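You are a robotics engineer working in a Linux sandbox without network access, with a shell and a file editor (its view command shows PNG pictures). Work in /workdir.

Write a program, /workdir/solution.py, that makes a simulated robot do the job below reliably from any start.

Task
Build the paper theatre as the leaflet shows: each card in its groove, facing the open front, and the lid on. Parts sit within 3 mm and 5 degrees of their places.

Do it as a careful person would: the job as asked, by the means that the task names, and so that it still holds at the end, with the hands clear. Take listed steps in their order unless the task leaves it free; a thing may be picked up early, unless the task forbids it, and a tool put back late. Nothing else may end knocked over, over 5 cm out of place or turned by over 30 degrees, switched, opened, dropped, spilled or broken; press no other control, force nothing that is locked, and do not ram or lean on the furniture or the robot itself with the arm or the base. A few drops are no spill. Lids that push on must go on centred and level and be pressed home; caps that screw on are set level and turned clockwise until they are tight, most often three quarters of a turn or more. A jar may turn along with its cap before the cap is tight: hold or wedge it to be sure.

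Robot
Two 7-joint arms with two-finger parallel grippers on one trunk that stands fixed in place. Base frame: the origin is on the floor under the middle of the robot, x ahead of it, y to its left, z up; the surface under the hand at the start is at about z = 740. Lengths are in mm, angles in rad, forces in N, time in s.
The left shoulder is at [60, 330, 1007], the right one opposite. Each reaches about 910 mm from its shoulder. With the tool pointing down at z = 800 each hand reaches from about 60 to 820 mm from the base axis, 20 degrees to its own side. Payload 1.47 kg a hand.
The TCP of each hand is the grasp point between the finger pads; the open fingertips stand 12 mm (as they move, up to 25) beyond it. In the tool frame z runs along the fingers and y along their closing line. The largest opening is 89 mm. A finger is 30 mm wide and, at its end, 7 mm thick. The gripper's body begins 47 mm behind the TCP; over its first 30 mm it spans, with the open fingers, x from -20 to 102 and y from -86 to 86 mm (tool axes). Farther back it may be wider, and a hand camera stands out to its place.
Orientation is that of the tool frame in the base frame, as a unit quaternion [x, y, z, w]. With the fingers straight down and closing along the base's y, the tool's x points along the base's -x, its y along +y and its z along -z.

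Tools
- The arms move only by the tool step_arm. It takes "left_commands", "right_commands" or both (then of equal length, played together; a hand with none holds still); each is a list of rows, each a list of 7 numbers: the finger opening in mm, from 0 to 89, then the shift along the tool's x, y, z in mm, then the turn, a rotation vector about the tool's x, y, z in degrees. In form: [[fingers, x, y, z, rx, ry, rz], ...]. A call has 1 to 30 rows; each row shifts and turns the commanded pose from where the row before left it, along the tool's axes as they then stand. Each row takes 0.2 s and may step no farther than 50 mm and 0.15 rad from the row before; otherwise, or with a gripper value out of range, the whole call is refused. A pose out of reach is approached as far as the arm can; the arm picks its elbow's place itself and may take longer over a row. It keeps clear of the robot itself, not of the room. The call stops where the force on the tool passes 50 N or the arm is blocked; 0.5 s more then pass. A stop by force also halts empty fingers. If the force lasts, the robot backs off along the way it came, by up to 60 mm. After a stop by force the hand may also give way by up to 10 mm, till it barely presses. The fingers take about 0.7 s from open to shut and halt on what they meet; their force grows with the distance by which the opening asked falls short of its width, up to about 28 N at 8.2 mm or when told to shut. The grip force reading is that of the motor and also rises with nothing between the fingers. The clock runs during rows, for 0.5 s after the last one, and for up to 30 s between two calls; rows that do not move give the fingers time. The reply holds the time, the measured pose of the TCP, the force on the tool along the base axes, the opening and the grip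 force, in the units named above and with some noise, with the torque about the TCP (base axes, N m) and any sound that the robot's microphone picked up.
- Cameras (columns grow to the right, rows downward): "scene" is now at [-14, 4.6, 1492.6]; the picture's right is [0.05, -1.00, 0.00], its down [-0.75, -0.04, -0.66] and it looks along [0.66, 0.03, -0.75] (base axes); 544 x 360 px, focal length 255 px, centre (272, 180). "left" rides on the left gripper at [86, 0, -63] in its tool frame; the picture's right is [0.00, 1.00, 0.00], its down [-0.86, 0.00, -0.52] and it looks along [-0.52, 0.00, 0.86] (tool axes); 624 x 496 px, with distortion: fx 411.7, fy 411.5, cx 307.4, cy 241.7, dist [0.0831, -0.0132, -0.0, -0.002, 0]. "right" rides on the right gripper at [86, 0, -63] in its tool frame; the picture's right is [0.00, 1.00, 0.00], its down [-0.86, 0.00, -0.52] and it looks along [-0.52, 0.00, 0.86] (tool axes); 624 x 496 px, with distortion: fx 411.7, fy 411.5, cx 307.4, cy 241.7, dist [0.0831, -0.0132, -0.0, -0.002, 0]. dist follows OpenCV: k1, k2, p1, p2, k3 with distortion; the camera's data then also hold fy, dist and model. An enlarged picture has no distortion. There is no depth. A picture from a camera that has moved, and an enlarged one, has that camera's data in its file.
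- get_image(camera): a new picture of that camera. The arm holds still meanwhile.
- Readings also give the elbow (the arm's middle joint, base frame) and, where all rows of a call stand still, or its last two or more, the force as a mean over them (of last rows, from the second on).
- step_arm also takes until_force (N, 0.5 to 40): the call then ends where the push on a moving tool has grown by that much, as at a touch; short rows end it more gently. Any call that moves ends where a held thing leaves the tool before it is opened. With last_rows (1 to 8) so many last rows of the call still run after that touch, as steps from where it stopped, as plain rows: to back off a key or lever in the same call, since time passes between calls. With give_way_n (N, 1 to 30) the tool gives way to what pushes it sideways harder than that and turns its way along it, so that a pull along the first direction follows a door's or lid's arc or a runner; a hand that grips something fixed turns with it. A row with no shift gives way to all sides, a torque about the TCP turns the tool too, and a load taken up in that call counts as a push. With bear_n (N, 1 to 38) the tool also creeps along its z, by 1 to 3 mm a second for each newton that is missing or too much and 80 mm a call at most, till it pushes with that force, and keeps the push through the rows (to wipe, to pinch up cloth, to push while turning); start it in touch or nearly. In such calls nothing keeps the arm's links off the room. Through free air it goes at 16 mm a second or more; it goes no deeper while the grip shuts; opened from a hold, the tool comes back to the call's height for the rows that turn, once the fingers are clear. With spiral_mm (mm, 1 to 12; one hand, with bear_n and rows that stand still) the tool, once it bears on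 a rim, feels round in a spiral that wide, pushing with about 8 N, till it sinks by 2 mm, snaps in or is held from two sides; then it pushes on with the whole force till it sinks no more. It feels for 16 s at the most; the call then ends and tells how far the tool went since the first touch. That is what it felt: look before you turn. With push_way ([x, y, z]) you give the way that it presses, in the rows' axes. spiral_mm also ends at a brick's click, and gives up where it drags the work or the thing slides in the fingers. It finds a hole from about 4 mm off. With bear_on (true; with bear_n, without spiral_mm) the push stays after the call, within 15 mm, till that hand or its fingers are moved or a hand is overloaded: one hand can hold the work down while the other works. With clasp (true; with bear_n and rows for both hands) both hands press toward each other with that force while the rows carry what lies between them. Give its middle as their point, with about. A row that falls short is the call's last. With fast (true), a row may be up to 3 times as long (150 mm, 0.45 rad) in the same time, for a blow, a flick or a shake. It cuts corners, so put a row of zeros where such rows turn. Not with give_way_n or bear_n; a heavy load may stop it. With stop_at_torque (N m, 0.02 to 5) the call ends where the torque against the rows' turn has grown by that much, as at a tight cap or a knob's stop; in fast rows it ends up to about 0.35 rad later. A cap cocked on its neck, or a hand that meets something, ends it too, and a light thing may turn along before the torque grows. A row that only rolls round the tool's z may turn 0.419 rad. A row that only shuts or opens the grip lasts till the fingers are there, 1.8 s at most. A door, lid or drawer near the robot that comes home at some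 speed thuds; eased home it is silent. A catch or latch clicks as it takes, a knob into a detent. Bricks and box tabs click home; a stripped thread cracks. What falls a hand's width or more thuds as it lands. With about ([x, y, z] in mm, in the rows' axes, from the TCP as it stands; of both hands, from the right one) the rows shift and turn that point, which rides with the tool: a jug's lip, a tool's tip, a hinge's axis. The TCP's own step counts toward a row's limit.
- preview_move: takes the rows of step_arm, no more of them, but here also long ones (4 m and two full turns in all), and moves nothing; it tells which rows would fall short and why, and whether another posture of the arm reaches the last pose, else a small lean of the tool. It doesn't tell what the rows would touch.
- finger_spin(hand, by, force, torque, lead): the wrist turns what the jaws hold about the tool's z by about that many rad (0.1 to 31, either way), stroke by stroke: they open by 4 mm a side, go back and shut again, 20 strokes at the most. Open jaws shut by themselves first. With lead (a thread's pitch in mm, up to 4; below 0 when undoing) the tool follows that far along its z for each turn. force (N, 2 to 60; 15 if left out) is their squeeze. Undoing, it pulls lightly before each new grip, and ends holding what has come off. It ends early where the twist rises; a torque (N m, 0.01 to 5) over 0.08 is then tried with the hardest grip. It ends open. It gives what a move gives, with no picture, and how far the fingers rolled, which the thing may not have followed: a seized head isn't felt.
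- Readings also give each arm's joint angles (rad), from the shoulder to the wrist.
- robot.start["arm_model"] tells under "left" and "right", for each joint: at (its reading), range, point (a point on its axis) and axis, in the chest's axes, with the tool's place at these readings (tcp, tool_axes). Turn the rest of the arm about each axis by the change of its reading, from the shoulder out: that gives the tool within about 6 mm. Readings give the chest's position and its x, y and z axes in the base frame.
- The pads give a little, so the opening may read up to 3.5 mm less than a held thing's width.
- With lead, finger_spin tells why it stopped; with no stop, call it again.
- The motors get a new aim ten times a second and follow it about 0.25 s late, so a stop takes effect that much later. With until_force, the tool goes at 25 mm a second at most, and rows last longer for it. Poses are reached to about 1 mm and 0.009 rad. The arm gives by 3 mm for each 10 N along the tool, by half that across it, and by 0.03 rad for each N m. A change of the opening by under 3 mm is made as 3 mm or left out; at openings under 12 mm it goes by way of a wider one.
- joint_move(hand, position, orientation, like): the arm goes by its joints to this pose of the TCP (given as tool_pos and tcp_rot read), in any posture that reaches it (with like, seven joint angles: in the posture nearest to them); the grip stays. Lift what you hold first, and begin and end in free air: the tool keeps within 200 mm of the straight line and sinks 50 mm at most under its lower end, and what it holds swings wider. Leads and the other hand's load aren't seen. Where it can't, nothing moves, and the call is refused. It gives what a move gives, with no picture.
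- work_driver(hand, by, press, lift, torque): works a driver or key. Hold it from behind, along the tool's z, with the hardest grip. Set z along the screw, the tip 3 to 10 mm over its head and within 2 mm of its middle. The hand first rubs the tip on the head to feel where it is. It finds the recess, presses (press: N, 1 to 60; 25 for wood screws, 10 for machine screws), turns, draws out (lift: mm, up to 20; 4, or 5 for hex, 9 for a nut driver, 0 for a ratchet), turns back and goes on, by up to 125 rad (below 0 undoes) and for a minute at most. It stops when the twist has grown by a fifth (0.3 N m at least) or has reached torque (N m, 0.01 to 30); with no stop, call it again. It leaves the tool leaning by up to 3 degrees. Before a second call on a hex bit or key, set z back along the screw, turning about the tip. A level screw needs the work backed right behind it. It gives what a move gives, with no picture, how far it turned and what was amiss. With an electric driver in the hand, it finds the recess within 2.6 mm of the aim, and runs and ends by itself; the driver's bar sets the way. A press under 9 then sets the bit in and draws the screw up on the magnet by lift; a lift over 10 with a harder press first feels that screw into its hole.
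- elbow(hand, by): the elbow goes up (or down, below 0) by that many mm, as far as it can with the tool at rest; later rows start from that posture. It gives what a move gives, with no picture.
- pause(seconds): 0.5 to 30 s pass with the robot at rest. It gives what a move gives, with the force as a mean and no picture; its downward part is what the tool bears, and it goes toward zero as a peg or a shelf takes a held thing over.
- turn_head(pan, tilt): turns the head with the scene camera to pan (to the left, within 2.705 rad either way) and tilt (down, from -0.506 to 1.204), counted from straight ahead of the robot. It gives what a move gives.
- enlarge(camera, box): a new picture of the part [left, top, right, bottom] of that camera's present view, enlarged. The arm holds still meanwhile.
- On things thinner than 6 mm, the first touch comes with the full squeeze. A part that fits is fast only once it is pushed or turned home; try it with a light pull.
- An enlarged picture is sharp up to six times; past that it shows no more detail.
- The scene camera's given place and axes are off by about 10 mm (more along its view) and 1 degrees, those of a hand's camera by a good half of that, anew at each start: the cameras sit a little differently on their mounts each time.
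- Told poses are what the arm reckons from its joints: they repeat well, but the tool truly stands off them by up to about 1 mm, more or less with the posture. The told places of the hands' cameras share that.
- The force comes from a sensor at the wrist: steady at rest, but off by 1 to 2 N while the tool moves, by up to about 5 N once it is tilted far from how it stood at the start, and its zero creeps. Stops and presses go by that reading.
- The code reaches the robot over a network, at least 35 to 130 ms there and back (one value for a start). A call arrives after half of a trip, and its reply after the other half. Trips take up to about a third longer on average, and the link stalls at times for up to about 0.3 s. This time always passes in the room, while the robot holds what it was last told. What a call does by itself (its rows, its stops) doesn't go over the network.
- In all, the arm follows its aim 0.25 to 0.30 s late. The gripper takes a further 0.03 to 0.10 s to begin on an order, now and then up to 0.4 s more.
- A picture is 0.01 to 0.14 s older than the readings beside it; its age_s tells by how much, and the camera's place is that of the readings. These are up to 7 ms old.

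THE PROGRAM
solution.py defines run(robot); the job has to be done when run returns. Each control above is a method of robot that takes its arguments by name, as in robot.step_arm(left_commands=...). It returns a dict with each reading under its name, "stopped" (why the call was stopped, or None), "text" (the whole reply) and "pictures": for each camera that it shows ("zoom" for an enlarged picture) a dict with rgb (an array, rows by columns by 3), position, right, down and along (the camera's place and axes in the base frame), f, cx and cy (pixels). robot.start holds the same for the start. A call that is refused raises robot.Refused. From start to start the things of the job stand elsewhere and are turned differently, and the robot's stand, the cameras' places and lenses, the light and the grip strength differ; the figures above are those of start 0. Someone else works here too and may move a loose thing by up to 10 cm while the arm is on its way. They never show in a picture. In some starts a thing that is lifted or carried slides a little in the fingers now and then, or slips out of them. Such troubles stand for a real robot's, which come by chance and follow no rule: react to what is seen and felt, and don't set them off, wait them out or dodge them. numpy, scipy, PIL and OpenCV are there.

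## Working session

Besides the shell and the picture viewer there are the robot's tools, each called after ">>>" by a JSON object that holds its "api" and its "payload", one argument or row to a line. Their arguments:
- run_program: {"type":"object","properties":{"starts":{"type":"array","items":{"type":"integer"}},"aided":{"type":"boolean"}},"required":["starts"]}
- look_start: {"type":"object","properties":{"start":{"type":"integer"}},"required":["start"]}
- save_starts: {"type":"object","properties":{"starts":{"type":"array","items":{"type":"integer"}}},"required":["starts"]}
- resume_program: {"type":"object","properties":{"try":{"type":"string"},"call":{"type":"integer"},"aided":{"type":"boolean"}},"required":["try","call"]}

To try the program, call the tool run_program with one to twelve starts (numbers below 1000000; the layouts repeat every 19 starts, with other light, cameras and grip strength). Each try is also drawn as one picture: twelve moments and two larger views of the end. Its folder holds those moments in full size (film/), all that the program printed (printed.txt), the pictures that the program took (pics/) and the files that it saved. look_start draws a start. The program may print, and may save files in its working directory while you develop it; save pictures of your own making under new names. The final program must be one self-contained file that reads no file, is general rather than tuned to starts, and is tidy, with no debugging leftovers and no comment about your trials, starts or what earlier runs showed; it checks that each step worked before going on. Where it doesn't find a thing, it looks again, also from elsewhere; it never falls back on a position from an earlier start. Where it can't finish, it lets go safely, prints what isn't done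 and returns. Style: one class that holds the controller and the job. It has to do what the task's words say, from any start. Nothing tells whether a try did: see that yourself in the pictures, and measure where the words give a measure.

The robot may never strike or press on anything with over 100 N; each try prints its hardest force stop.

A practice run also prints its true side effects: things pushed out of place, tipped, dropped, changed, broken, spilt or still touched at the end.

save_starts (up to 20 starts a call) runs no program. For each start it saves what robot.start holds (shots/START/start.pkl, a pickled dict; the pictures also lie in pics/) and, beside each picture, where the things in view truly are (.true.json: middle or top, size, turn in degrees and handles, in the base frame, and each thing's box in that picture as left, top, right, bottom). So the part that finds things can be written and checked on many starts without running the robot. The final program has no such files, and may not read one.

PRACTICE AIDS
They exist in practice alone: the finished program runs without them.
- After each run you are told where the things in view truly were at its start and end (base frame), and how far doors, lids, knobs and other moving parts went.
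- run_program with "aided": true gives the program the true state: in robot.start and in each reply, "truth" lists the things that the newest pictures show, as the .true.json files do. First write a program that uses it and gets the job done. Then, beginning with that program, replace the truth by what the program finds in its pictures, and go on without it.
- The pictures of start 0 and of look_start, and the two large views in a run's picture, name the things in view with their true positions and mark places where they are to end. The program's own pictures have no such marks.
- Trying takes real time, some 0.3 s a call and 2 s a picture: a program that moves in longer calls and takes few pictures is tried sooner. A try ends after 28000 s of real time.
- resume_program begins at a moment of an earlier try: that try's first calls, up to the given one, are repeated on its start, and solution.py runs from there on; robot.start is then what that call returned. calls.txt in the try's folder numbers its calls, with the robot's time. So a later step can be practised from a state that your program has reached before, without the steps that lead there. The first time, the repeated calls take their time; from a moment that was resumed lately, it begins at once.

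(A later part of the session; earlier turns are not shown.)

```bash
cd /workdir/runs/085_start368*; ls; awk '/INJECT arch/{p=1} p' log.txt | cut -c1-260 | head -70; cat printed.txt | tail -20
```

```text
calls.txt
film
film.png
log.txt
pics
printed.txt
solution.py
views.pkl
576.1 #284 INJECT arch 13/15 [403.20 24.20 967.80]
581.0 #287 locate view94:scene case -> [0.97 <452.91 28.41 739.85 -0.11 -0.08 -90.19>]
581.0 #287 seated arch [0.97 0.03] <0.01 -48.05 57.07 0.01 -0.05 0.03>
581.0 #287 card_is_seated arch -> False
581.0 #288 locate view95:scene case -> [0.94 <452.82 28.46 739.79 -0.14 -0.07 -90.19>]
581.0 #289 locate view96:scene lid -> [1.00 <547.96 -147.80 758.00 -0.02 -0.01 -101.35>]
581.0 #290 locate view97:scene big set -> [0.89 <666.24 374.69 739.71 -0.70 0.35 -91.72>]
581.0 #291 locate view98:scene small set -> [1.00 <618.19 -217.76 739.70 -0.43 0.42 -101.35>]
594.8 #297 search_views -> [0.35 <832.22 160.02 798.84 72.16 -63.35 54.39>]
611.1 #305 search_views -> [0.47 <856.04 -18.35 884.50 -66.38 -73.19 -75.39>]
640.6 #311 search_views -> [0.93 <772.57 301.14 790.83 2.70 -2.89 -91.63>]
656.2 #319 search_views -> [0.46 <820.65 154.35 805.99 -65.97 71.43 70.93>]
680.0 #325 search_views -> [0.30 <740.29 331.70 789.29 -32.20 82.11 29.71>]
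694.8 #333 search_views -> [0.59 <818.11 160.77 805.95 -67.45 69.64 68.93>]
694.8 #333 refined [0.00 0.00 0.88 0.10] [<-0.00 0.00 0.00 0.00 0.00 -0.00> <-0.00 0.00 0.00 0.00 0.00 0.00> <0.69 -4.60 -0.11 0.04 -0.08 0.11> <4.80 -0.21 0.01 0.00 0.00 -2.56>]
694.8 #333 find_fallen arch -> <818.11 160.77 805.95 -67.45 69.64 68.93>
694.8 #333   true [773.00 302.00 791.00] -91.00 4 found [818.11 160.77 805.95] 115.68 89.58
694.8 #334 grasp left o24 d14 b120.0 <-60.48 15.91 -0.00 32.85 85.58 -32.85>
713.9 #338 short -1.03
715.3 #340 raised [[arch card [773.00 302.00 791.00] 4]]
717.1 #341 grip left 0.00 -> 0.00
720.5 #343 grip left 18.00 -> 17.90
722.3 #344 pick_up -> False
725.8 #346 locate view122:scene case -> [0.95 <452.82 28.47 739.78 -0.15 -0.07 -90.20>]
725.8 #347 locate view123:scene lid -> [1.00 <547.97 -147.82 758.00 -0.01 -0.00 -101.33>]
725.8 #348 locate view124:scene big set -> [0.90 <666.24 374.52 739.73 -0.70 0.35 -91.73>]
725.8 #349 locate view125:scene small set -> [1.00 <618.17 -217.77 739.73 -0.44 0.42 -101.35>]
740.2 #355 search_views -> [0.30 <861.29 127.14 886.06 -20.55 22.86 -92.72>]
745.7 #357 RAISED find_fallen a place is out of the left arm's reach
753.8 #360 locate view130:scene case -> [0.96 <452.82 28.47 739.84 -0.10 -0.07 -90.19>]
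753.8 #360 seated arch [0.97 0.00] <0.00 -48.06 57.08 0.01 0.02 0.02>
753.8 #360 card_is_seated arch -> False
753.8 #361 locate view131:scene case -> [0.95 <452.83 28.45 739.78 -0.15 -0.08 -90.19>]
753.8 #362 locate view132:scene lid -> [1.00 <547.97 -147.80 758.00 -0.01 -0.01 -101.33>]
753.8 #363 locate view133:scene big set -> [0.90 <666.19 374.16 739.75 -0.69 0.36 -91.77>]
753.8 #364 locate view134:scene small set -> [1.00 <618.18 -217.76 739.72 -0.44 0.42 -101.36>]
768.6 #370 search_views -> [0.25 <858.46 7.43 864.34 -158.86 45.35 67.53>]
774.1 #372 RAISED find_fallen a place is out of the left arm's reach
782.1 #375 locate view139:scene case -> [0.96 <452.84 28.46 739.84 -0.09 -0.07 -90.19>]
782.1 #375 seated arch [0.97 0.05] <0.00 -48.07 51.46 0.01 -0.19 0.02>
782.1 #375 card_is_seated arch -> False
782.1 #376 locate view140:scene case -> [0.96 <452.83 28.45 739.78 -0.15 -0.07 -90.19>]
782.1 #377 locate view141:scene lid -> [1.00 <547.97 -147.81 758.00 -0.01 -0.01 -101.34>]
782.1 #378 locate view142:scene big set -> [0.90 <666.23 374.46 739.74 -0.70 0.35 -91.75>]
782.1 #379 locate view143:scene small set -> [1.00 <618.17 -217.78 739.73 -0.44 0.42 -101.33>]
796.7 #385 search_views -> [0.23 <1020.98 135.07 828.56 41.99 -7.51 -30.68>]
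796.7 #385 RAISED find_fallen a place is out of the left arm's reach
806.7 #387 locate view147:scene case -> [0.96 <452.84 28.45 739.84 -0.09 -0.08 -90.19>]
806.7 #387 seated arch [0.97 0.03] <0.01 -48.05 57.07 0.01 -0.05 0.02>
806.7 #387 card_is_seated arch -> False
806.7 #388 locate view148:scene case -> [0.95 <452.83 28.46 739.79 -0.15 -0.07 -90.19>]
806.7 #389 locate view149:scene lid -> [1.00 <547.96 -147.80 758.00 -0.01 -0.01 -101.34>]
806.7 #390 locate view150:scene big set -> [0.90 <666.25 374.60 739.72 -0.70 0.35 -91.71>]
806.7 #391 locate view151:scene small set -> [1.00 <618.19 -217.76 739.71 -0.44 0.42 -101.36>]
821.2 #397 search_views -> [0.28 <876.39 106.80 872.03 -68.49 33.87 107.09>]
826.9 #399 RAISED find_fallen a place is out of the left arm's reach
834.9 #402 locate view156:scene case -> [0.96 <452.83 28.47 739.84 -0.10 -0.07 -90.20>]
834.9 #402 seated arch [0.97 0.00] <-0.00 -48.05 57.07 0.01 -0.03 0.02>
834.9 #402 card_is_seated arch -> False
834.9 #403 locate view157:scene case -> [0.95 <452.83 28.44 739.79 -0.16 -0.08 -90.19>]
834.9 #404 locate view158:scene lid -> [1.00 <547.97 -147.82 758.00 -0.01 -0.02 -101.34>]
834.9 #405 locate view159:scene big set -> [0.90 <666.22 374.42 739.74 -0.69 0.35 -91.75>]
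834.9 #406 locate view160:scene small set -> [1.00 <618.17 -217.80 739.72 -0.43 0.43 -101.33>]
849.5 #412 search_views -> [0.30 <876.46 108.71 871.88 -30.93 -60.01 -50.74>]
854.9 #414 RAISED find_fallen a place is out of the left arm's reach
862.9 #417 locate view165:scene case -> [0.96 <452.80 28.47 739.87 -0.10 -0.05 -90.18>]
862.9 #417 seated arch [0.97 0.00] <0.01 -48.05 57.06 0.01 -0.04 0.02>
862.9 #417 card_is_seated arch -> False
862.9 #418 locate view166:scene case -> [0.96 <452.82 28.45 739.78 -0.16 -0.06 -90.19>]
862.9 #419 locate view167:scene lid -> [1.00 <547.96 -147.82 758.00 -0.01 -0.02 -101.35>]
Trying again, as the pine slipped out of the fingers.
Trying again, as the fence slipped out of the fingers.
Trying again, as the arch slipped out of the fingers.
Trying again, as a place is out of the left arm's reach.
Trying again, as a place is out of the left arm's reach.
Trying again, as a place is out of the left arm's reach.
Trying again, as a place is out of the left arm's reach.
Trying again, as a place is out of the left arm's reach.
Trying again, as a place is out of the right arm's reach.
Trying again, as a place is out of the left arm's reach.
Given up, as the arch card could not be seated. Not in place: arch, lid.
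```

```bash
cd /workdir/runs/085_start368*; grep -B14 'INJECT arch' log.txt | cut -c1-260; sed -n 276,290p calls.txt | cut -c1-300; cat /workdir/dev/inj.py /workdir/dev/x20.py /workdir/dev/t44.py
```

```text
536.0 #265 sight fence [0.94 0.92] <1.21 -31.81 176.96 0.12 4.30 -0.03> <0.99 0.17 50.75 -0.01 -179.77 -0.01> <451.50 28.83 739.74 -0.13 -0.04 -90.28>
538.1 #268 locate view90:scene fence -> [0.98 <419.24 27.81 896.69 3.85 2.62 -90.25>]
538.1 #268 locate view90:scene case -> [0.86 <452.71 28.44 739.87 -0.12 -0.05 -90.34>]
538.1 #268 sight fence [0.92 0.91] <1.21 -32.94 156.71 0.15 4.31 0.04> <1.15 0.39 50.70 0.02 -179.80 0.07> <451.82 28.84 739.87 -0.13 -0.07 -90.30>
549.8 #272 grip left 20.00 -> 20.00
555.9 #274 locate view92:scene case -> [0.92 <452.82 28.44 739.83 -0.11 -0.07 -90.19>]
555.9 #274 seated fence [0.97 0.87] <-0.02 -33.10 57.14 -0.03 0.61 0.01>
555.9 #274 card_is_seated fence -> True
555.9 #274 locate view19:scene standing arch -> [0.91 <777.96 302.70 790.26 -0.39 1.00 -91.08>]
555.9 #274 locate view20:scene standing arch -> [1.00 <784.62 304.96 787.05 2.82 -0.67 -89.66>]
555.9 #274 locate view21:scene standing arch -> [0.33 <857.95 -1.76 790.00 0.90 -0.22 -26.00>]
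560.6 #276 locate view93:left standing arch -> [0.93 <777.95 302.68 790.50 -3.16 3.14 -91.66>]
566.5 #279 grip left 0.00 -> 1.60
   STOP #280 step_arm: stopped in row 7 (left hand): the held thing left the tool; the commanded p F [0.0, 0.3, 0.4] [0.0, 0.2, 0.1] T [-0.06, -0.02, 0.01] [-0.04, 0.0, -0.01] gap 0.0 30.0
576.1 #284 INJECT arch 13/15 [403.20 24.20 967.80]
276 560.6 s get_image
277 562.2 s step_arm
278 564.8 s step_arm
279 566.5 s step_arm
280 568.2 s step_arm
281 569.2 s pause
282 573.0 s step_arm
283 574.6 s pause
284 576.1 s step_arm
285 577.2 s pause
286 581.0 s step_arm
287 581.0 s enlarge
288 581.3 s enlarge
289 582.2 s enlarge
290 582.5 s enlarge

def _inject(plan_fn):
    line_up, play = Theatre.line_up, Theatre.play
    def lu(self, hand, name, held, goal):
        if not hasattr(self, 'todo'):
            self.rng = np.random.default_rng(int(abs(self.robot.start['left_tool_pos'][0]) * 10)); self.todo = plan_fn(self.rng); self.note('PLAN', list(self.todo))
        if name in self.todo: self.todo.remove(name); self.armed = name
        return line_up(self, hand, name, held, goal)
    def pl(self, hand, rows, **o):
        name = getattr(self, 'armed', None)
        if not name: return play(self, hand, rows, **o)
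        self.armed = None; n = len(rows) - 2; k = int(self.rng.integers(int(n * (LOW if name != "lid" else 0)), max(1, int(n * SHARE)) + 1))
        rows = [list(r) for r in rows + self.still(hand, 3)]
        for r in rows[k:]: r[0] = 45.0 if name == 'lid' else 14.0
        play(self, hand, rows[:k + 3]); self.rest(1.0); play(self, hand, self.still(hand, 4))
        self.note('INJECT', name, f'{k}/{n}', self.tool(hand)[:3, 3]); return False
    Theatre.line_up, Theatre.play = lu, pl
_ff = Theatre.find_fallen
def _ff2(self, name):
    r = _ff(self, name); th = [t for t in self.state.get('truth') or [] if name in t['name']]
    if th: self.note('  true', th[0]['centre'], th[0]['yaw'], th[0]['tilt'], 'found', r[:3, 3], heading(r[:3, 0]), np.degrees(np.arccos(r[2, 1])))
    return r
Theatre.find_fallen = _ff2
LOW, SHARE = 0.2, 1.0
_inject(lambda rng: [str(n) for n in rng.choice(ORDER, 3, replace=False)])
from lib import *
import sys
r=Run(sys.argv[1]); t0,t1=map(float,sys.argv[2:4])
ids=[i for i,l in enumerate(r.log) if t0<=l['st']['t']<=t1]; print([(i,r.log[i]['hand'],r.log[i]['st']['t']) for i in ids])
mont([cv2.imdecode(r.log[i]['pic']['rgb'],1)[:,:,::-1].copy() for i in ids],int(sys.argv[4]),'m.png',scale=float(sys.argv[5]))
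```

```bash
cd /workdir/dev; cat p2_models.py | sed -n 1,400p
```

```text
# The kit, in mm. Every part's x runs along its width, y to its back and z up.
# The case's origin is under its middle, a card's in its middle, the lid's on its top face.
ORDER = ["sky", "mountain", "pine", "cottage", "orchard", "fence", "arch"]
CASE_X, CASE_Y, CASE_Z = 68.6, 55.95, 102.7
WALL_X, WALL_Y, RIB_X, FLOOR = 60.85, 50.1, 56.15, 12.0
GROOVES = [42.0 - 15.0 * i for i in range(7)]
CARD = np.array([60.0, 0.75, 45.0])
LID_X, LID_Y, LID_PLATE, LID_HEIGHT, KNOB = 72.5, 59.7, 4.0, 12.0, 22.0
LID_PLAY = 0.8
LID_HOME = frame(UP * (CASE_Z + LID_PLATE))
PAPER_X, PAPER_Y = 66.5, 53.7
ROSES = [(-50, 31), (10, 42), (-21, -15), (-46, -27), (-6, -33), (23, -23), (22, -38),
         (44, -34), (51, -15)]
BOARD_X, BOARD_Y, BOARD, STAND = 140.0, 150.0, 6.0, 12.0
STANDS = {"big set": {"mountain": (70, -42), "pine": (-70, 39), "orchard": (-70, -116), "arch": (70, 116)},
          "small set": {"sky": (70, 114), "cottage": (75, 19), "fence": (-65, 64)}}
FINGERTIP, PINCH, DEEP = 25.0, 20.0, 10.0
PUSH_GAP, SLACK = 40.0, 5.0
TRAVEL = TABLE + 235.0

# The floor plan on which grasps and slides are tried, and the robot's own body in it.
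PLAN_LOW, PLAN_SIZE, CELL = np.array([-200.0, -800.0]), (650, 950), 2.0
BODY = [((-300, -485, 0), (185, 485, TABLE + 25)), ((-300, -480, 0), (10, 480, 1500)),
        ((0, 230, 0), (160, 430, 1100)), ((0, -430, 0), (160, -230, 1100))]

# What tells a card's top and front: a colour, places (x, z) that have it, places that lack it.
MARKS = {"sky": ("fence", [(26, 20), (29, 15), (-38, 22), (-24, 14), (45, 26)], [(-26, -20), (38, -22)]),
         "mountain": ("mountain", [(-22, 1), (-18, 4), (-14, 7)], [(22, 4), (17, 6), (-30, 22), (25, 22)]),
         "pine": ("pine", [(-13, -14), (-13, -8), (45, -14), (45, -5)], [(13, -14), (-45, -12), (13, 26)]),
         "cottage": ("cottage", [(10, 1), (20, -7), (23, -11)], [(-10, 1), (-20, -6), (-23, -14), (0, 28)]),
         "orchard": ("orchard", [(-42, 3), (-34, 23), (-48, 17)], [(42, 3), (34, 20), (46, 17)]),
         "fence": ("fence", [(-20, -28), (-14, -28)], [(20, -28), (14, -28), (20, 28), (-14, 28)]),
         "arch": ("rose", [(-46, 31), (46, 31), (-36, 36), (36, 36)], [(-46, -31), (46, -31)])}

# Colours as (log red/green, log blue/green).
COLOURS = {"sky": (-0.31, 0.55), "mountain": (0.32, 0.55), "pine": (-0.85, -0.01),
           "cottage": (1.2, 0.23), "orchard": (-0.51, -0.45), "fence": (0.2, -1.07),
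           "rose": (1.05, 0.2), "wood": (0.15, -0.27)}

# How far a pose may be off, in its own axes: three shifts in mm and three turns in degrees.
FIXED = np.full(6, 1e-3)
STANDING = np.array([15, 15, 0.4, 0.2, 0.2, 8])
ROUGH = np.array([15, 15, 8, 1.5, 1.5, 8])
LEANING = np.array([15, 15, 1, 2.5, 0.5, 8])
PINCHED = np.array([5, 1, 5, 1, 4, 1])
SLOTTED = np.array([0.05, 0.2, 5, 0.1, 1, 0.1])
FALLEN = np.array([6, 6, 6, 6, 6, 6])
BY_KNOB = np.array([4, 4, 5, 4, 4, 5])
UNKNOWN_MOUNT = np.array([8, 8, 10, 0.8, 0.8, 0.8])
KNOWN_MOUNT = np.array([3, 3, 3, 0.3, 0.3, 0.3])


def line(start, end, count):
    return np.linspace(start, end, 2 * count + 1)[1::2]


def edge_model(edges, **rest):
    """Samples edges given as (start, end, samples, way to the side with more of the tone)."""
    points = np.vstack([line(a, b, count) for a, b, count, _ in edges])
    counts = [edge[2] for edge in edges]
    along = np.repeat([np.subtract(b, a) / norm(np.subtract(b, a)) for a, b, _, _ in edges], counts, 0)
    toward = np.repeat([np.zeros(3) if edge[3] is None else edge[3] for edge in edges], counts, 0)
    return {"points": points, "along": along, "toward": toward, "channels": np.eye(3), **rest}


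def case_model():
    x, y, z = CASE_X, CASE_Y, CASE_Z
    edges = [((-x, y, z), (x, y, z), 14, None), ((-WALL_X, WALL_Y, z), (WALL_X, WALL_Y, z), 14, None),
             ((-x, y, 0), (x, y, 0), 10, None), ((-x, -y, 0), (x, -y, 0), 10, None),
             ((-RIB_X, -y, FLOOR), (RIB_X, -y, FLOOR), 8, None),
             ((-RIB_X, WALL_Y, FLOOR), (RIB_X, WALL_Y, FLOOR), 6, None)]
    boxes = [((-x, WALL_Y, 0), (x, y, z)), ((-x, -y, 0), (x, y, FLOOR))]
    fine, rib_top, taper = [], z - 0.8, z - 6.0
    for s in (-1, 1):
        edges += [((s * x, -y, z), (s * x, y, z), 14, None), ((s * x, -y, 0), (s * x, y, 0), 10, None),
                  ((s * WALL_X, -y, z), (s * WALL_X, WALL_Y, z), 14, None),
                  ((s * x, -y, 0), (s * x, -y, z), 10, None), ((s * x, y, 0), (s * x, y, z), 10, None),
                  ((s * RIB_X, -y, FLOOR), (s * RIB_X, -y, taper), 8, None),
                  ((s * x, -y, z), (s * WALL_X, -y, z), 2, None)]
        boxes += [np.sort([(s * WALL_X, -y, 0), (s * x, y, z)], 0),
                  np.sort([(s * RIB_X, -y, 0), (s * x, y, taper)], 0)]
        for groove in GROOVES:
            for e in (-1, 1):
                slot, mouth = groove + 1.23 * e, groove + 3.26 * e
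                edges.append(((s * RIB_X, slot, FLOOR), (s * RIB_X, slot, taper), 3, (0, e, 0)))
                fine.append(((s * RIB_X, mouth, rib_top), (s * WALL_X, mouth, rib_top), 1, (0, e, 0)))
            if groove != GROOVES[-1]:
                fine.append(((s * RIB_X, groove - 4, rib_top), (s * RIB_X, groove - 11, rib_top), 1, None))
    model = edge_model(edges + fine, boxes=boxes, tone="light", full=0.35)
    model["bold"] = np.abs(model["toward"]).sum(1) == 0
    return model


def slab_model(half, middle, counts, outward, **rest):
    """A box that shows by its outline; outward is 1 where the tone lies outside it, else -1."""
    edges, faces = [], []
    for axis, count in enumerate(counts):
        along, first, second = np.roll(np.eye(3), -axis, 0)
        for a, b in ((-1, -1), (-1, 1), (1, -1), (1, 1)):
            out = a * first + b * second
            edges.append((middle + (out - along) * half, middle + (out + along) * half, count, out * outward))
            faces += [(a * first, b * second)] * count
    return edge_model(edges, faces=np.array(faces), **rest)


def rectangle(x, y, count):
    corners = [(-x, -y, 0), (x, -y, 0), (x, y, 0), (-x, y, 0)]
    return np.vstack([line(corners[i - 1], corners[i], count) for i in range(4)])


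def board_model(stands):
    half = np.array([BOARD_X, BOARD_Y, BOARD / 2])
    middles = [np.array([x, y, BOARD + STAND / 2]) for x, y in stands.values()]
    boxes = [(UP * half - half, UP * half + half)] + [(m - (31, 9, STAND / 2), m + (31, 9, STAND / 2)) for m in middles]
    probes = [("wood", rectangle(BOARD_X + 12, BOARD_Y + 12, 10), 1.0),
              ("wood", rectangle(BOARD_X - 12, BOARD_Y - 12, 10), -1.0)]
    return slab_model(half, UP * half, (24, 24, 1), 1, boxes=boxes, tone="wood", probes=probes, full=0.7)


def card_model(name, in_stand):
    bars = [line((-58, 0, 39), (58, 0, 39), 10)]
    around = [line((-58, 0, 53), (58, 0, 53), 10)]
    for s in (-1, 1):
        bars += [line((s * 56, 0, -44), (s * 56, 0, 36), 8), line((s * 36, 0, -41), (s * 58, 0, -41), 2)]
        around += [line((s * 67, 0, -40), (s * 67, 0, 45), 8), line((s * 36, 0, -53), (s * 58, 0, -53), 2)]
    window = np.vstack([line((-42, 0, z), (42, 0, z), 6) for z in (-15, 0, 15)])
    probes = [(name, np.vstack(bars), 1.0), (name, np.vstack(around), -0.7)]
    if name == "sky":
        probes = [(name, np.vstack(bars + [window]), 1.0), (name, np.vstack(around), -1.0)]
    if name == "arch":
        probes = [(name, np.vstack(bars), 1.3), (name, np.vstack(around), -0.65), (name, window, -0.65),
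                  ("rose", np.array([(-46, 0, 32), (46, 0, 32)]), 0.4)]
    boxes = [(-CARD, CARD)]
    if in_stand:
        boxes.append(((-31, -9, -46), (31, 9, -33)))
        probes += [("wood", line((-28, -7, -35), (28, -7, -35), 6), 0.5),
                   ("wood", line((-28, -26, -45), (28, -26, -45), 6), -0.5)]
    return slab_model(CARD, 0, (14, 1, 12), -1, boxes=boxes, tone=name, probes=probes,
                      full=0.9 if in_stand else 0.55)


def lid_model():
    edges = []
    for s in (-1, 1):
        edges += [((s * PAPER_X, -PAPER_Y, 0), (s * PAPER_X, PAPER_Y, 0), 24, (s, 0, 0)),
                  ((-PAPER_X, s * PAPER_Y, 0), (PAPER_X, s * PAPER_Y, 0), 28, (0, s, 0))]
    roses = np.c_[ROSES, np.zeros(len(ROSES))]
    bare = np.array([(-25, 35, 0), (-25, 15, 0), (30, 20, 0), (50, 35, 0), (50, 12, 0), (-52, 2, 0)])
    rim = np.vstack([line(a, b, 5) for a, b, _, _ in edges])
    probes = [("rose", roses, 1.0), ("rose", bare, -1.0),
              ("wood", rim * 1.05, 0.3), ("wood", rim * 0.93, -0.3)]
    boxes = [((-LID_X, -LID_Y, -LID_HEIGHT), (LID_X, LID_Y, 0)), ((-12, -12, 0), (12, 12, KNOB + 1))]
    return edge_model(edges, boxes=boxes, tone="warm", probes=probes, full=1.05,
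                      channels=np.array([[1.0], [0.0], [-1.0]]))


def fingertip(opening):
    """How far the fingertips stand beyond the tool's point."""
    return FINGERTIP - 0.0021 * (opening - 15.0) ** 2


def gripper_boxes(opening):
    half, tip = opening / 2, fingertip(opening)
    boxes = [((-40, -45, -200), (40, 45, -47))]
    for s in (-1, 1):
        boxes += [np.sort([(-17, s * half, -50), (17, s * (half + 9), tip + 1)], 0),
                  np.sort([(-17, s * half, -50), (17, s * (half + 18), tip - 14)], 0),
                  np.sort([(-19, s * half, -60), (19, s * (half + 30), tip - 40)], 0)]
    return boxes


def project(view, points):
    """Pixels of points given in the camera's frame."""
    depth = np.maximum(points[..., 2], 1.0)
    x, y = points[..., 0] / depth, points[..., 1] / depth
    k1, k2, p1, p2, k3 = view["dist"]
    r = np.minimum(x * x + y * y, 2.0)
    gain = 1 + r * (k1 + r * (k2 + r * k3))
    bent = [x * gain + 2 * p1 * x * y + p2 * (r + 2 * x * x), y * gain + p1 * (r + 2 * y * y) + 2 * p2 * x * y]
    return np.stack(bent, -1) * view["focal"] + view["centre"]


def sample(image, pixels):
    grid = pixels.reshape(len(pixels), -1, 2).astype(np.float32)
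    values = cv2.remap(image, grid, None, cv2.INTER_LINEAR)
    return values.reshape(pixels.shape[:-1] + image.shape[2:])


def hidden(points, eye, boxes):
    """Which points the boxes hide from the eye."""
    rays = (eye - points)[:, None] + 1e-9
    boxes = np.asarray(boxes, float)
    low = (boxes[:, 0] + 0.25 - points[:, None]) / rays
    high = (boxes[:, 1] - 0.25 - points[:, None]) / rays
    enter, leave = np.minimum(low, high).max(2), np.maximum(low, high).min(2)
    return ((enter < leave) & (leave > 0) & (enter < 1)).any(1)


def white_balance(view):
    """Gains that give the table's wood its usual colour; None where too little of it shows."""
    table = np.mgrid[300:800:10, -450:650:10, TABLE:TABLE + 1].reshape(3, -1).T
    logs = np.log(sample(view["image"], project(view, carry(inv(view["told"]), table))) + 8)
    casts = (logs - logs[:, [1]] - (0.14, 0, -0.23))[logs[:, 1] > 4.2]
    if len(casts) < 600:
        return None
    alike = norm(casts[::10, None] - casts, axis=2) < 0.05
    common_and_warm = alike.sum(1) * np.exp(casts[::10] @ (1.5, 0, -1.5))
    return np.exp(-np.median(casts[alike[common_and_warm.argmax()]], 0))


def tone(view, name):
    """A picture of how much each pixel has of a colour or quality."""
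    if name not in view["tones"]:
        image = view["image"]
        logs = np.log(image + 8)
        red, blue = logs[..., 0] - logs[..., 1], logs[..., 2] - logs[..., 1]
        if name == "light":
            result = logs[..., 1]
        elif name == "warm":
            result = (image[..., 0] - image[..., 2]) / 100
        elif name == "arch":
            bright = np.clip((logs[..., 1] - np.median(logs[..., 1]) + 0.6) / 0.9, 0, 1)
            result = bright * np.clip(2.4 - np.hypot(red, blue) / 0.11, 0, 1)
        elif name == "white":
            wooden = (tone(view, "wood") > 0.5) & (image[..., 1] > 70)
            off = [value - (np.median(value[wooden]) if wooden.any() else usual)
                   for value, usual in ((red, 0.14), (blue, -0.23), (logs[..., 1], 5.0))]
            result = np.clip(2.5 - np.hypot((off[0] + 0.125) / 0.022, (off[1] - 0.2) / 0.04), 0, 1) * (off[2] > -0.6)
            result[image.min(2) > 230] = 1
        else:
            size = norm(COLOURS[name])
            a, b = np.array(COLOURS[name]) / size
            depth, off = (red * a + blue * b) / size, red * b - blue * a
            result = np.clip(depth / 0.3 - 1.2, 0, 1) * np.exp(-(off / 0.24) ** 4)
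        view["tones"][name] = result.astype(np.float32)
    return view["tones"][name]


def edge_field(view, blur):
    """Strength and doubled direction of the edges between wooden surfaces and their ground."""
    light = tone(view, "light")
    dx, dy = (cv2.Sobel(light, cv2.CV_32F, *order) / 8 for order in ((1, 0), (0, 1)))
    power = cv2.GaussianBlur(dx * dx + dy * dy, (0, 0), 1.0) + 0.015 ** 2
    field = np.dstack([dx * dx - dy * dy, 2 * dx * dy]) / power[..., None]
    wooden = cv2.dilate(cv2.GaussianBlur(tone(view, "wood"), (0, 0), 1.5), np.ones((5, 5)))
    return cv2.GaussianBlur(field * wooden[..., None], (0, 0), blur) * blur ** 0.5


def find_edges(view, model, pixels, normals, polarity, reach):
    """Offset along each normal to the likeliest edge within reach, and that edge's weight."""
    steps = np.arange(-reach - 2, reach + 2.01, 0.5)
    tangents = normals[:, ::-1] * (1, -1)
    grid = (pixels[:, None, None] + steps[:, None, None] * normals[:, None, None]
            + np.linspace(-2.5, 2.5, 5)[:, None] * tangents[:, None, None])
    profile = sample(view["image"], grid).mean(2) @ model["channels"]
    slope = norm(profile[:, 2:] - profile[:, :-2], axis=2)[:, 1:-1]
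    shade = sample(tone(view, model["tone"]), grid).mean(2)
    agrees = ((shade[:, 4:] - shade[:, :-4]) * polarity[:, None] > 0.02) | (polarity == 0)[:, None]
    steps, middle = steps[3:-3], slope[:, 1:-1]
    peak = (middle >= slope[:, :-2]) & (middle > slope[:, 2:]) & agrees[:, 1:-1] & (middle > 2)
    score = peak * np.minimum(middle, 10 + 0.15 * middle) * np.exp(-1.5 * (steps / reach) ** 2)
    rows, best = np.arange(len(pixels)), score.argmax(1)
    before, top, after = (slope[rows, best + i] for i in range(3))
    offset = steps[best] + 0.25 * (before - after) / np.minimum(before - 2 * top + after, -1e-6)
    found = score.max(1) > 0
    return np.where(found, offset, 0.0), found * np.minimum(top / 8, 1)


def colour_distance(view, name):
    """Each pixel's distance from a card's colour, in radians; below zero inside that colour."""
    mask = (tone(view, "white" if name == "arch" else name) > 0.45).astype(np.uint8)
    mask = cv2.morphologyEx(mask, cv2.MORPH_OPEN, np.ones((3, 3)))
    outside, inside = (cv2.distanceTransform(part, cv2.DIST_L2, 5) for part in (1 - mask, mask))
    return np.clip(outside - inside, -200, 200) / view["focal"][0]


def fit_outline(field, low, step, seeds):
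    """Card poses whose outlines lie where a distance on a grid is zero, the best first."""
    random = np.random.default_rng(0)
    outline = np.vstack([card_ring(0, 9), card_ring(-7, 4)])

    def cost(places, turns):
        cells = (places[..., None, :] + outline @ turns.swapaxes(-1, -2) - low) / step
        cells = np.clip(cells + 0.5, 0, np.array(field.shape) - 1).astype(int)
        gaps = field[cells[..., 0], cells[..., 1], cells[..., 2]]
        return np.abs(gaps[..., :36]).mean(-1) + np.clip(4 - gaps[..., 36:], 0, 8).mean(-1)

    turns = Rotation.random(4000, random_state=1).as_matrix()
    places = seeds[random.integers(len(seeds), size=4000)] - turns[:, :, 0] * random.uniform(-60, 60, (4000, 1))
    places -= turns[:, :, 2] * CARD[2]
    for reach, count in zip(np.geomspace(16, 1, 36), np.geomspace(600, 30, 36).astype(int)):
        chosen = np.argsort(cost(places, turns))[:count]
        noise = random.normal(size=(count, 24, 6)) * random.uniform(0, reach, (count, 24, 1))
        noise[:, 0] = 0
        swings = Rotation.from_rotvec(noise[..., 3:].reshape(-1, 3) / 50).as_matrix().reshape(count, 24, 3, 3)
        places, turns = places[chosen, None] + noise[..., :3], swings @ turns[chosen, None]
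        best = np.arange(count), cost(places, turns).argmin(1)
        places, turns = places[best], turns[best]
    poses = np.tile(np.eye(4), (len(places), 1, 1))
    poses[:, :3, :3], poses[:, :3, 3] = turns, places
    return poses[np.argsort(cost(places, turns))]


@cache
def hand_outline(opening):
    """Points on the hand's surface, with the layer of the relief that each is tried against."""
    half, tip = opening / 2, fingertip(opening)
    knuckle = 51 + 0.55 * opening - 0.0017 * opening ** 2
    finger = [(half, tip), (half + 3.3, tip), (half + 6.5, tip), (half + 13.5, tip - 8.5),
              (half, tip - 20), (half + 13.5, tip - 25), (half + 17, tip - 44)]
    fine = [(x, s * y, z) for x in np.linspace(-15, 15, 6) for s in (-1, 1) for y, z in finger]
    fine += [(x, y, tip) for x in (-15, 0, 15) for y in np.linspace(-half, half, 7)[1:-1]]
    coarse = [(0, s * y, z) for s in (-1, 1)
              for y, z in np.linspace((half + 20, tip - 50), (knuckle - 5, tip - 64 - opening / 8), 3)]
    coarse += [(0, s * (knuckle - 8), -68) for s in (-1, 1)]
    coarse += [(x, y, z) for y in np.linspace(-44, 44, 6)
               for x, z in ((-16, -50), (2, -50), (20, -50), (-28, -95), (28, -95), (-28, -120), (28, -120))]
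    coarse += [(x, y, z) for y in (-15, 15)
               for x, z in ((-54, -86), (-54, -118), (46, -105), (64, -85), (82, -66), (100, -76))]
    coarse += [(x, y, z) for x, y in product((-32, 32), repeat=2) for z in (-150, -190, -230, -280)]
    coarse += [(x, y, z) for x, y in ((45, 0), (0, 45), (-45, 0), (0, -45)) for z in (-130, -170, -210, -250)]
    return np.array(fine + coarse, np.float32), np.repeat([0, 1], [len(fine), len(coarse)])


def relief_of(solids):
    """Heights over the floor plan, as a fine and a coarse layer, of solids given as (pose, boxes)."""
    heights = np.zeros(PLAN_SIZE, np.float32)
    blocks = [carry(pose, list(product(*np.transpose(box)))) for pose, boxes in solids for box in boxes]
    for corners in sorted(blocks, key=lambda corners: corners[:, 2].max()):
        cells = np.round((corners[:, 1::-1] - PLAN_LOW[::-1]) * 16 / CELL).astype(np.int32)
        cv2.fillConvexPoly(heights, cv2.convexHull(cells), float(corners[:, 2].max()), shift=4)
    return np.array([cv2.dilate(heights, cv2.getStructuringElement(cv2.MORPH_ELLIPSE, (size, size))) + lift
                     for size, lift in ((3, 0), (13, 8))])


def height_at(relief, points, layers=0):
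    cells = np.clip((points[..., :2] - PLAN_LOW) / CELL + 0.5, 0, np.array(PLAN_SIZE) - 1).astype(int)
    return relief[layers, cells[..., 0], cells[..., 1]]


def headroom(relief, poses, points, layers=0):
    """How far the lowest of some points, carried by each of the poses, stays over the relief."""
    points = points @ poses[..., :3, :3].swapaxes(-1, -2) + poses[..., None, :3, 3]
    return (points[..., 2] - height_at(relief, points, layers)).min(-1)


def card_ring(inset, count):
    """Points round a card, that far inside its outline."""
    return rectangle(CARD[0] - inset, CARD[2] - inset, count)[:, [0, 2, 1]]


def heading(way):
    return np.degrees(np.arctan2(way[1], way[0]))


def settled(relief, place, yaw):
    """The pose in which a card comes to rest when it is laid flat over a place."""
    points = carry(upright(place, yaw), np.mgrid[-56:56:13j, -41:41:10j, :1].reshape(3, -1).T)
    points[:, 2] = height_at(relief, points)
    planes = ConvexHull([*points, (*place[:2], -100)]).equations
    planes = planes[planes[:, 2] > 0.01]
    heights = -(planes[:, :2] @ place[:2] + planes[:, 3]) / planes[:, 2]
    flat = upright((*place[:2], heights.min() + CARD[1]), yaw) @ frame(turn=(90, 0, 0))
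    return turned(flat, np.degrees(np.cross(UP, planes[heights.argmin(), :3])))


def card_edge(edge):
    """The middle of a card's top (0) or further edges, with x along the edge and z outward."""
    return frame(turn=(0, 90 * edge, 0)) @ frame((0, 0, CARD[0 if edge % 2 else 2]))


def edge_hold(edge, flip, offset=0.0, skew=0.0, bend=0.0, depth=PINCH, aside=0.0):
    """The tool on a card's edge: skewed within the card's plane, bent out of it, tips at a depth."""
    return (card_edge(edge) @ frame((offset, 0, 0), (0, skew, 0)) @ frame(turn=(-bend, 0, 0))
            @ pointing_down((0, aside, FINGERTIP - depth), flip))


def card_holds():
    """The ways to take a fallen card. A pinch takes an edge between the pads.

    A scoop puts one pad under a raised edge or corner, at an angle to the card.
    """
    holds = []
    for edge, flip in product(range(4), (0, 180)):
        half = CARD[2 if edge % 2 else 0]
        jaws = [(*jaw, depth) for jaw in ((14, 0), (28, 0), (28, -12), (28, 12)) for depth in (PINCH, 8)]
        for offset, skew, (opening, bend, depth) in product(
                np.linspace(10 - half, half - 10, 9), (-40, -20, 0, 20, 40), jaws + [(14, -20, 6), (14, 20, 6)]):
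            cost = abs(offset) / 4 + abs(skew) / 2 + 2 * abs(bend) + (28 - opening) / 2 + 3 * (PINCH - depth)
            holds.append(Hold(cost, opening, depth, 0, edge_hold(edge, flip, offset, skew, bend, depth)))
        spots = [(offset, 0) for offset in np.linspace(-half, half, 11)]
        spots += [(end * half, end * skew) for end in (-1, 1) for skew in (22, 45)]
        for (offset, skew), bend, depth in product(spots, range(12, 48, 5), (14, 10, 7, 5, 3)):
            if depth >= DEEP or (abs(offset) < half - 15 and depth * np.sin(np.radians(bend)) > 1.9):
                cost = 40 + abs(offset) * 3 / depth + abs(skew) / 2 + bend + 200 / depth
                opening = 24 if depth * np.tan(np.radians(bend)) > 11 else 18
                pose = edge_hold(edge, flip, offset, skew, bend, depth, opening / 2 - 0.5)
                holds.append(Hold(cost, opening, depth, CARD[0 if edge % 2 else 2] * 2, pose))
    return holds
```

```bash
cd /workdir/dev; cat lib.py | head -80; python3 t44.py 085_start368 680.5 695 4 0.6; cat p4_vision.py | sed -n 1,170p
```

```text
import pickle, types, time
exec(''.join(open('/workdir/dev/'+f).read() for f in ['p1_head.py','p2_models.py','p3_ctrl.py','p4_vision.py']))
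from truth import start, truth
from mont import mont
def offline():
    return Theatre(types.SimpleNamespace(start=start(0)))
def mk(t,l):
    t.state=l['st']; v=t.view(l['hand'],l['pic']); v['rgb']=l['pic']['rgb']; return v
def tpose(tr,n):
    c=list(tr[n]['centre']); c[2]={'case':740,'lid':758}.get(n,791); return upright(c,tr[n]['yaw'])
def draw(t,v,things,mount=None,sc=1):
    eye=v['told']@(mount or t.mount)[v['camera']]
    im=cv2.resize(np.ascontiguousarray(v['image'][:,:,::-1]).astype(np.uint8),None,fx=sc,fy=sc,interpolation=cv2.INTER_CUBIC)
    solids=things
    for n,p in things:
        m=t.match(v,eye,n,p,solids,2)
        if m is None: continue
        px=project(v,carry(inv(eye)@p,m[0])); good=(np.abs(((px-m[1])*m[2]).sum(1))<1.2)&(m[3]>0)
        for q,nn,g in zip((px+.5)*sc-.5,m[2],good):
            d=nn[::-1]*(1,-1)*2*sc
            cv2.line(im,tuple(np.round((q-d)*16).astype(int)),tuple(np.round((q+d)*16).astype(int)),(0,255,0) if g else (0,0,255),1,cv2.LINE_AA,4)
    return im
def diff(a,b):
    d=inv(b)@a; return np.round(np.r_[d[:3,3],turn_of(d)],2)
exec('class Theatre(Theatre):\n'+open('/workdir/dev/p5_job.py').read()+open('/workdir/dev/p6_recover.py').read()+'    def note(self,*a): pass\n')
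import glob
class Run:
    def __init__(s,name):
        s.dir=sorted(glob.glob(f'/workdir/runs/{name}*'))[-1]; s.log=pickle.load(open(s.dir+'/views.pkl','rb')); s.t=offline()
    def __call__(s,i):
        l=s.log[i]; l=dict(l,pic=dict(l['pic'],rgb=cv2.imdecode(l['pic']['rgb'],1)))
        s.t.mount=dict(l['mount']); s.t.place=dict(l['place']); return mk(s.t,l)
def fm(a): return '<' + ' '.join(f'{v:.2f}' for v in np.r_[a[:3, 3], turn_of(a)]) + '>'
[(116, 'left', 683.2), (117, 'left', 686.9), (118, 'left', 691.1), (119, 'left', 694.8)]

    # --------------------------------------------------------------- cameras

    def view(self, camera, picture):
        told = frame(picture["position"])
        axes = np.column_stack([picture[axis] for axis in ("right", "down", "along")])
        told[:3, :3] = Rotation.from_matrix(axes).as_matrix()
        view = {"camera": camera, "told": told, "tones": {},
                "image": cv2.GaussianBlur(picture["rgb"].astype(np.float32), (0, 0), 0.7),
                "focal": np.array([picture["f"], picture.get("fy", picture["f"])]),
                "centre": np.array([picture["cx"], picture["cy"]]) - 0.5,
                "dist": picture.get("dist", np.zeros(5)),
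                "grippers": [(self.tool(hand), gripper_boxes(self.state[hand + "_finger_gap"]))
                             for hand in SIDE]}
        if self.gains[camera] is None:
            self.gains[camera] = white_balance(view)
        if self.gains[camera] is not None:
            view["image"] *= self.gains[camera]
        return view

    def look(self, camera):
        return self.view(camera, self.robot.get_image(camera=camera)["pictures"][camera])

    def eye(self, view):
        return view["told"] @ self.mount[view["camera"]]

    def zoom(self, point, width):
        """The scene camera's enlarged view of a field that wide around a point."""
        local = carry(inv(self.eye(self.overview)), point)
        size = np.array(self.overview["image"].shape[1::-1])
        half = size / size[0] * min(width / 2 * self.overview["focal"][0] / local[2], size[0] / 2)
        middle = np.clip(project(self.overview, local), half, size - half)
        box = [int(round(value)) for value in (*(middle - half), *(middle + half))]
        return self.view("scene", self.robot.enlarge(camera="scene", box=box)["pictures"]["zoom"])

    def unhidden(self, view, eye, points, things):
        """Which points are not hidden by the things or by the grippers."""
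        solids = [(at, self.models[thing]["boxes"]) for thing, at in things] + view["grippers"]
        return ~np.any([hidden(carry(inv(at), points), carry(inv(at), eye[:3, 3]), boxes)
                        for at, boxes in solids], 0)

    def scan(self, view, name, guess, span, step, turns, axes, screens):
        """Scores shifts along two axes and turns about the third; gives the peaks, the best first."""
        model, seen = self.models[name], inv(self.eye(view))
        blur = max(0.45 * step * view["focal"][0] / norm(carry(seen, guess[:3, 3])), 1.0)
        line_up = np.arange(-span, span + 0.01, step)
        shifts = np.stack(np.meshgrid(line_up, line_up), -1).reshape(-1, 2) @ axes[:, :2].T
        moved = (shifts @ seen[:3, :3].T).astype(np.float32)[:, None]
        probes = model.get("probes")
        maps = ([cv2.GaussianBlur(tone(view, colour), (0, 0), blur) for colour, _, _ in probes]
                if probes else edge_field(view, blur))
        results = []
        for turn in turns:
            pose = turned(guess, axes[:, 2] * turn)
            local = seen @ pose
            if probes:
                score = sum(weight * sample(image, project(view, carry(local, points) + moved)).mean(1)
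                            for image, (_, points, weight) in zip(maps, probes))
            else:
                shown = self.unhidden(view, self.eye(view), carry(pose, model["points"]), [(name, pose), *screens])
                chosen = np.flatnonzero(shown & (model["bold"] | (blur < 2.5)))[::2]
                if len(chosen) < 8:
                    continue
                points = carry(local, model["points"][chosen])
                way = project(view, points + model["along"][chosen] @ local[:3, :3].T) - project(view, points)
                angle = 2 * np.arctan2(way[:, 1], way[:, 0])
                wanted = -np.column_stack([np.cos(angle), np.sin(angle)])
                score = (sample(maps, project(view, points + moved)) * wanted).sum(2).mean(1)
            square = score.reshape(len(line_up), -1)
            peaks = np.flatnonzero(square >= cv2.dilate(square, np.ones((5, 5))))
            results += [(score[i], shifted(pose, shifts[i])) for i in peaks[np.argsort(-score[peaks])[:5]]]
        return sorted(results, key=lambda result: -result[0])

    def locate(self, view, name, guess, span, swing, spread, lifts=(0,), axes=np.eye(3), screens=()):
        """Looks for a part within span mm and swing degrees of a guess.

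        Gives how sure the find is, from 0 to 1, and the pose that fits the picture best.
        """
        step, tries = (8.0, 30 if name == "case" else 4) if span > 60 else (4.0, 3)
        turns = np.linspace(-swing, swing, 2 * int(np.ceil(swing / (7.5 if swing > 30 else 5.0))) + 1)
        found = self.scan(view, name, guess, 0, 2.0, [0], axes, screens)
        for lift in lifts:
            picked = []
            for _, pose in self.scan(view, name, shifted(guess, axes[:, 2] * lift), span, step, turns, axes, screens):
                if len(picked) < tries and all((apart(other, pose) > (15, 16)).any() for other in picked):
                    picked.append(pose)
                    found += self.scan(view, name, pose, step + 2, 2.0, range(-6, 7, 2), axes, screens)[:1]
        found = sorted(found, key=lambda result: -result[0])[:4 + len(lifts)]
        best = 0.0, guess
        for (score, pose), reaches in product(found, ((8, 5, 3, 2), (4, 3, 3, 2))):
            if score > 0.65 * found[0][0]:
                (pose,), (share,), _ = self.fit([view], [(name, pose, spread)], reaches=reaches, screens=screens)
                sure = share * min(score / self.models[name]["full"], 1.0)
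                best = max(best, (sure, pose), key=lambda result: result[0])
        return best

    def match(self, view, eye, name, pose, things, reach):
        """Pairs the part's edge samples that should be in sight with edges in the picture."""
        model, local = self.models[name], inv(eye) @ pose
        points = model["points"]
        pixels = project(view, carry(local, points))
        shown = ((pixels > reach + 4) & (pixels < np.array(view["image"].shape[1::-1]) - reach - 5)).all(1)
        shown &= self.unhidden(view, eye, carry(pose, points), things)
        if "faces" in model:
            facing = np.einsum("nfk,nk->nf", model["faces"], inv(local)[:3, 3] - points) > 0
            shown &= facing[:, 0] != facing[:, 1]
        if not shown.any():
            return None
        points, pixels = points[shown], pixels[shown]
        normals = (project(view, carry(local, points + model["along"][shown])) - pixels)[:, ::-1] * (-1, 1)
        normals /= norm(normals, axis=1, keepdims=True) + 1e-9
        toward = project(view, carry(local, points + model["toward"][shown])) - pixels
        offset, weight = find_edges(view, model, pixels, normals, np.sign((toward * normals).sum(1)), reach)
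        return points, pixels + offset[:, None] * normals, normals, weight

    def fit(self, views, parts, loose=None, reaches=(8, 5, 3, 2), screens=()):
        """Fits parts, given as (name, pose, spread), and the cameras' mounts to the views' edges.

        Gives the poses, the share of each part's edges that were found, and the mounts.
        Screens are further (name, pose) that only hide things; loose is the mounts' spread.
        """
        cameras = sorted({view["camera"] for view in views})
        origins = [pose for _, pose, _ in parts] + [self.mount[camera] for camera in cameras]
        spread = np.concatenate([spread for _, _, spread in parts]
                                + [(loose or {}).get(camera, FIXED) for camera in cameras])
        change = np.zeros(len(spread))

        def placed(values):
            return [origin @ frame(v[:3], v[3:]) for origin, v in zip(origins, values.reshape(-1, 6))]

        def eye_of(view, poses):
            return view["told"] @ poses[len(parts) + cameras.index(view["camera"])]

        def misses(values):
            poses = placed(values)
            return np.concatenate([
                ((project(view, carry(inv(eye_of(view, poses)) @ poses[i], points)) - pixels) * normals).sum(1)
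                for view, i, (points, pixels, normals, _) in pairs])

        for reach in reaches:
            poses = placed(change)
            things = [(part[0], pose) for part, pose in zip(parts, poses)] + list(screens)
            pairs = [(view, i, self.match(view, eye_of(view, poses), part[0], poses[i], things, reach))
                     for view in views for i, part in enumerate(parts)]
            pairs = [pair for pair in pairs if pair[2] is not None]
            if not pairs:
                return origins[:len(parts)], [0.0] * len(parts), self.mount
            strength = np.concatenate([pair[2][3] for pair in pairs])
            miss = misses(change)
            slopes = np.column_stack([(misses(change + nudge) - miss) / 0.01
                                      for nudge in np.eye(len(change)) * 0.01])
            step = np.zeros(len(change))
            for scale in (0.5 * reach, 0.35 * reach, 0.25 * reach, 0.25 * reach):
                weight = strength / (1 + ((miss + slopes @ step) / scale) ** 2) ** 2 / 0.5
                step = -np.linalg.solve(slopes.T @ (slopes * weight[:, None]) + np.diag(spread ** -2.0),
                                        slopes.T @ (miss * weight) + change / spread ** 2)
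            change += step
        good = (np.abs(misses(change)) < 1.2) & (strength > 0)
        owner = np.concatenate([np.full(len(pair[2][3]), pair[1]) for pair in pairs])
        shares = [good[owner == i].sum() / max((owner == i).sum(), 20) for i in range(len(parts))]
        poses = placed(change)
        return poses[:len(parts)], shares, {**self.mount, **dict(zip(cameras, poses[len(parts):]))}
```

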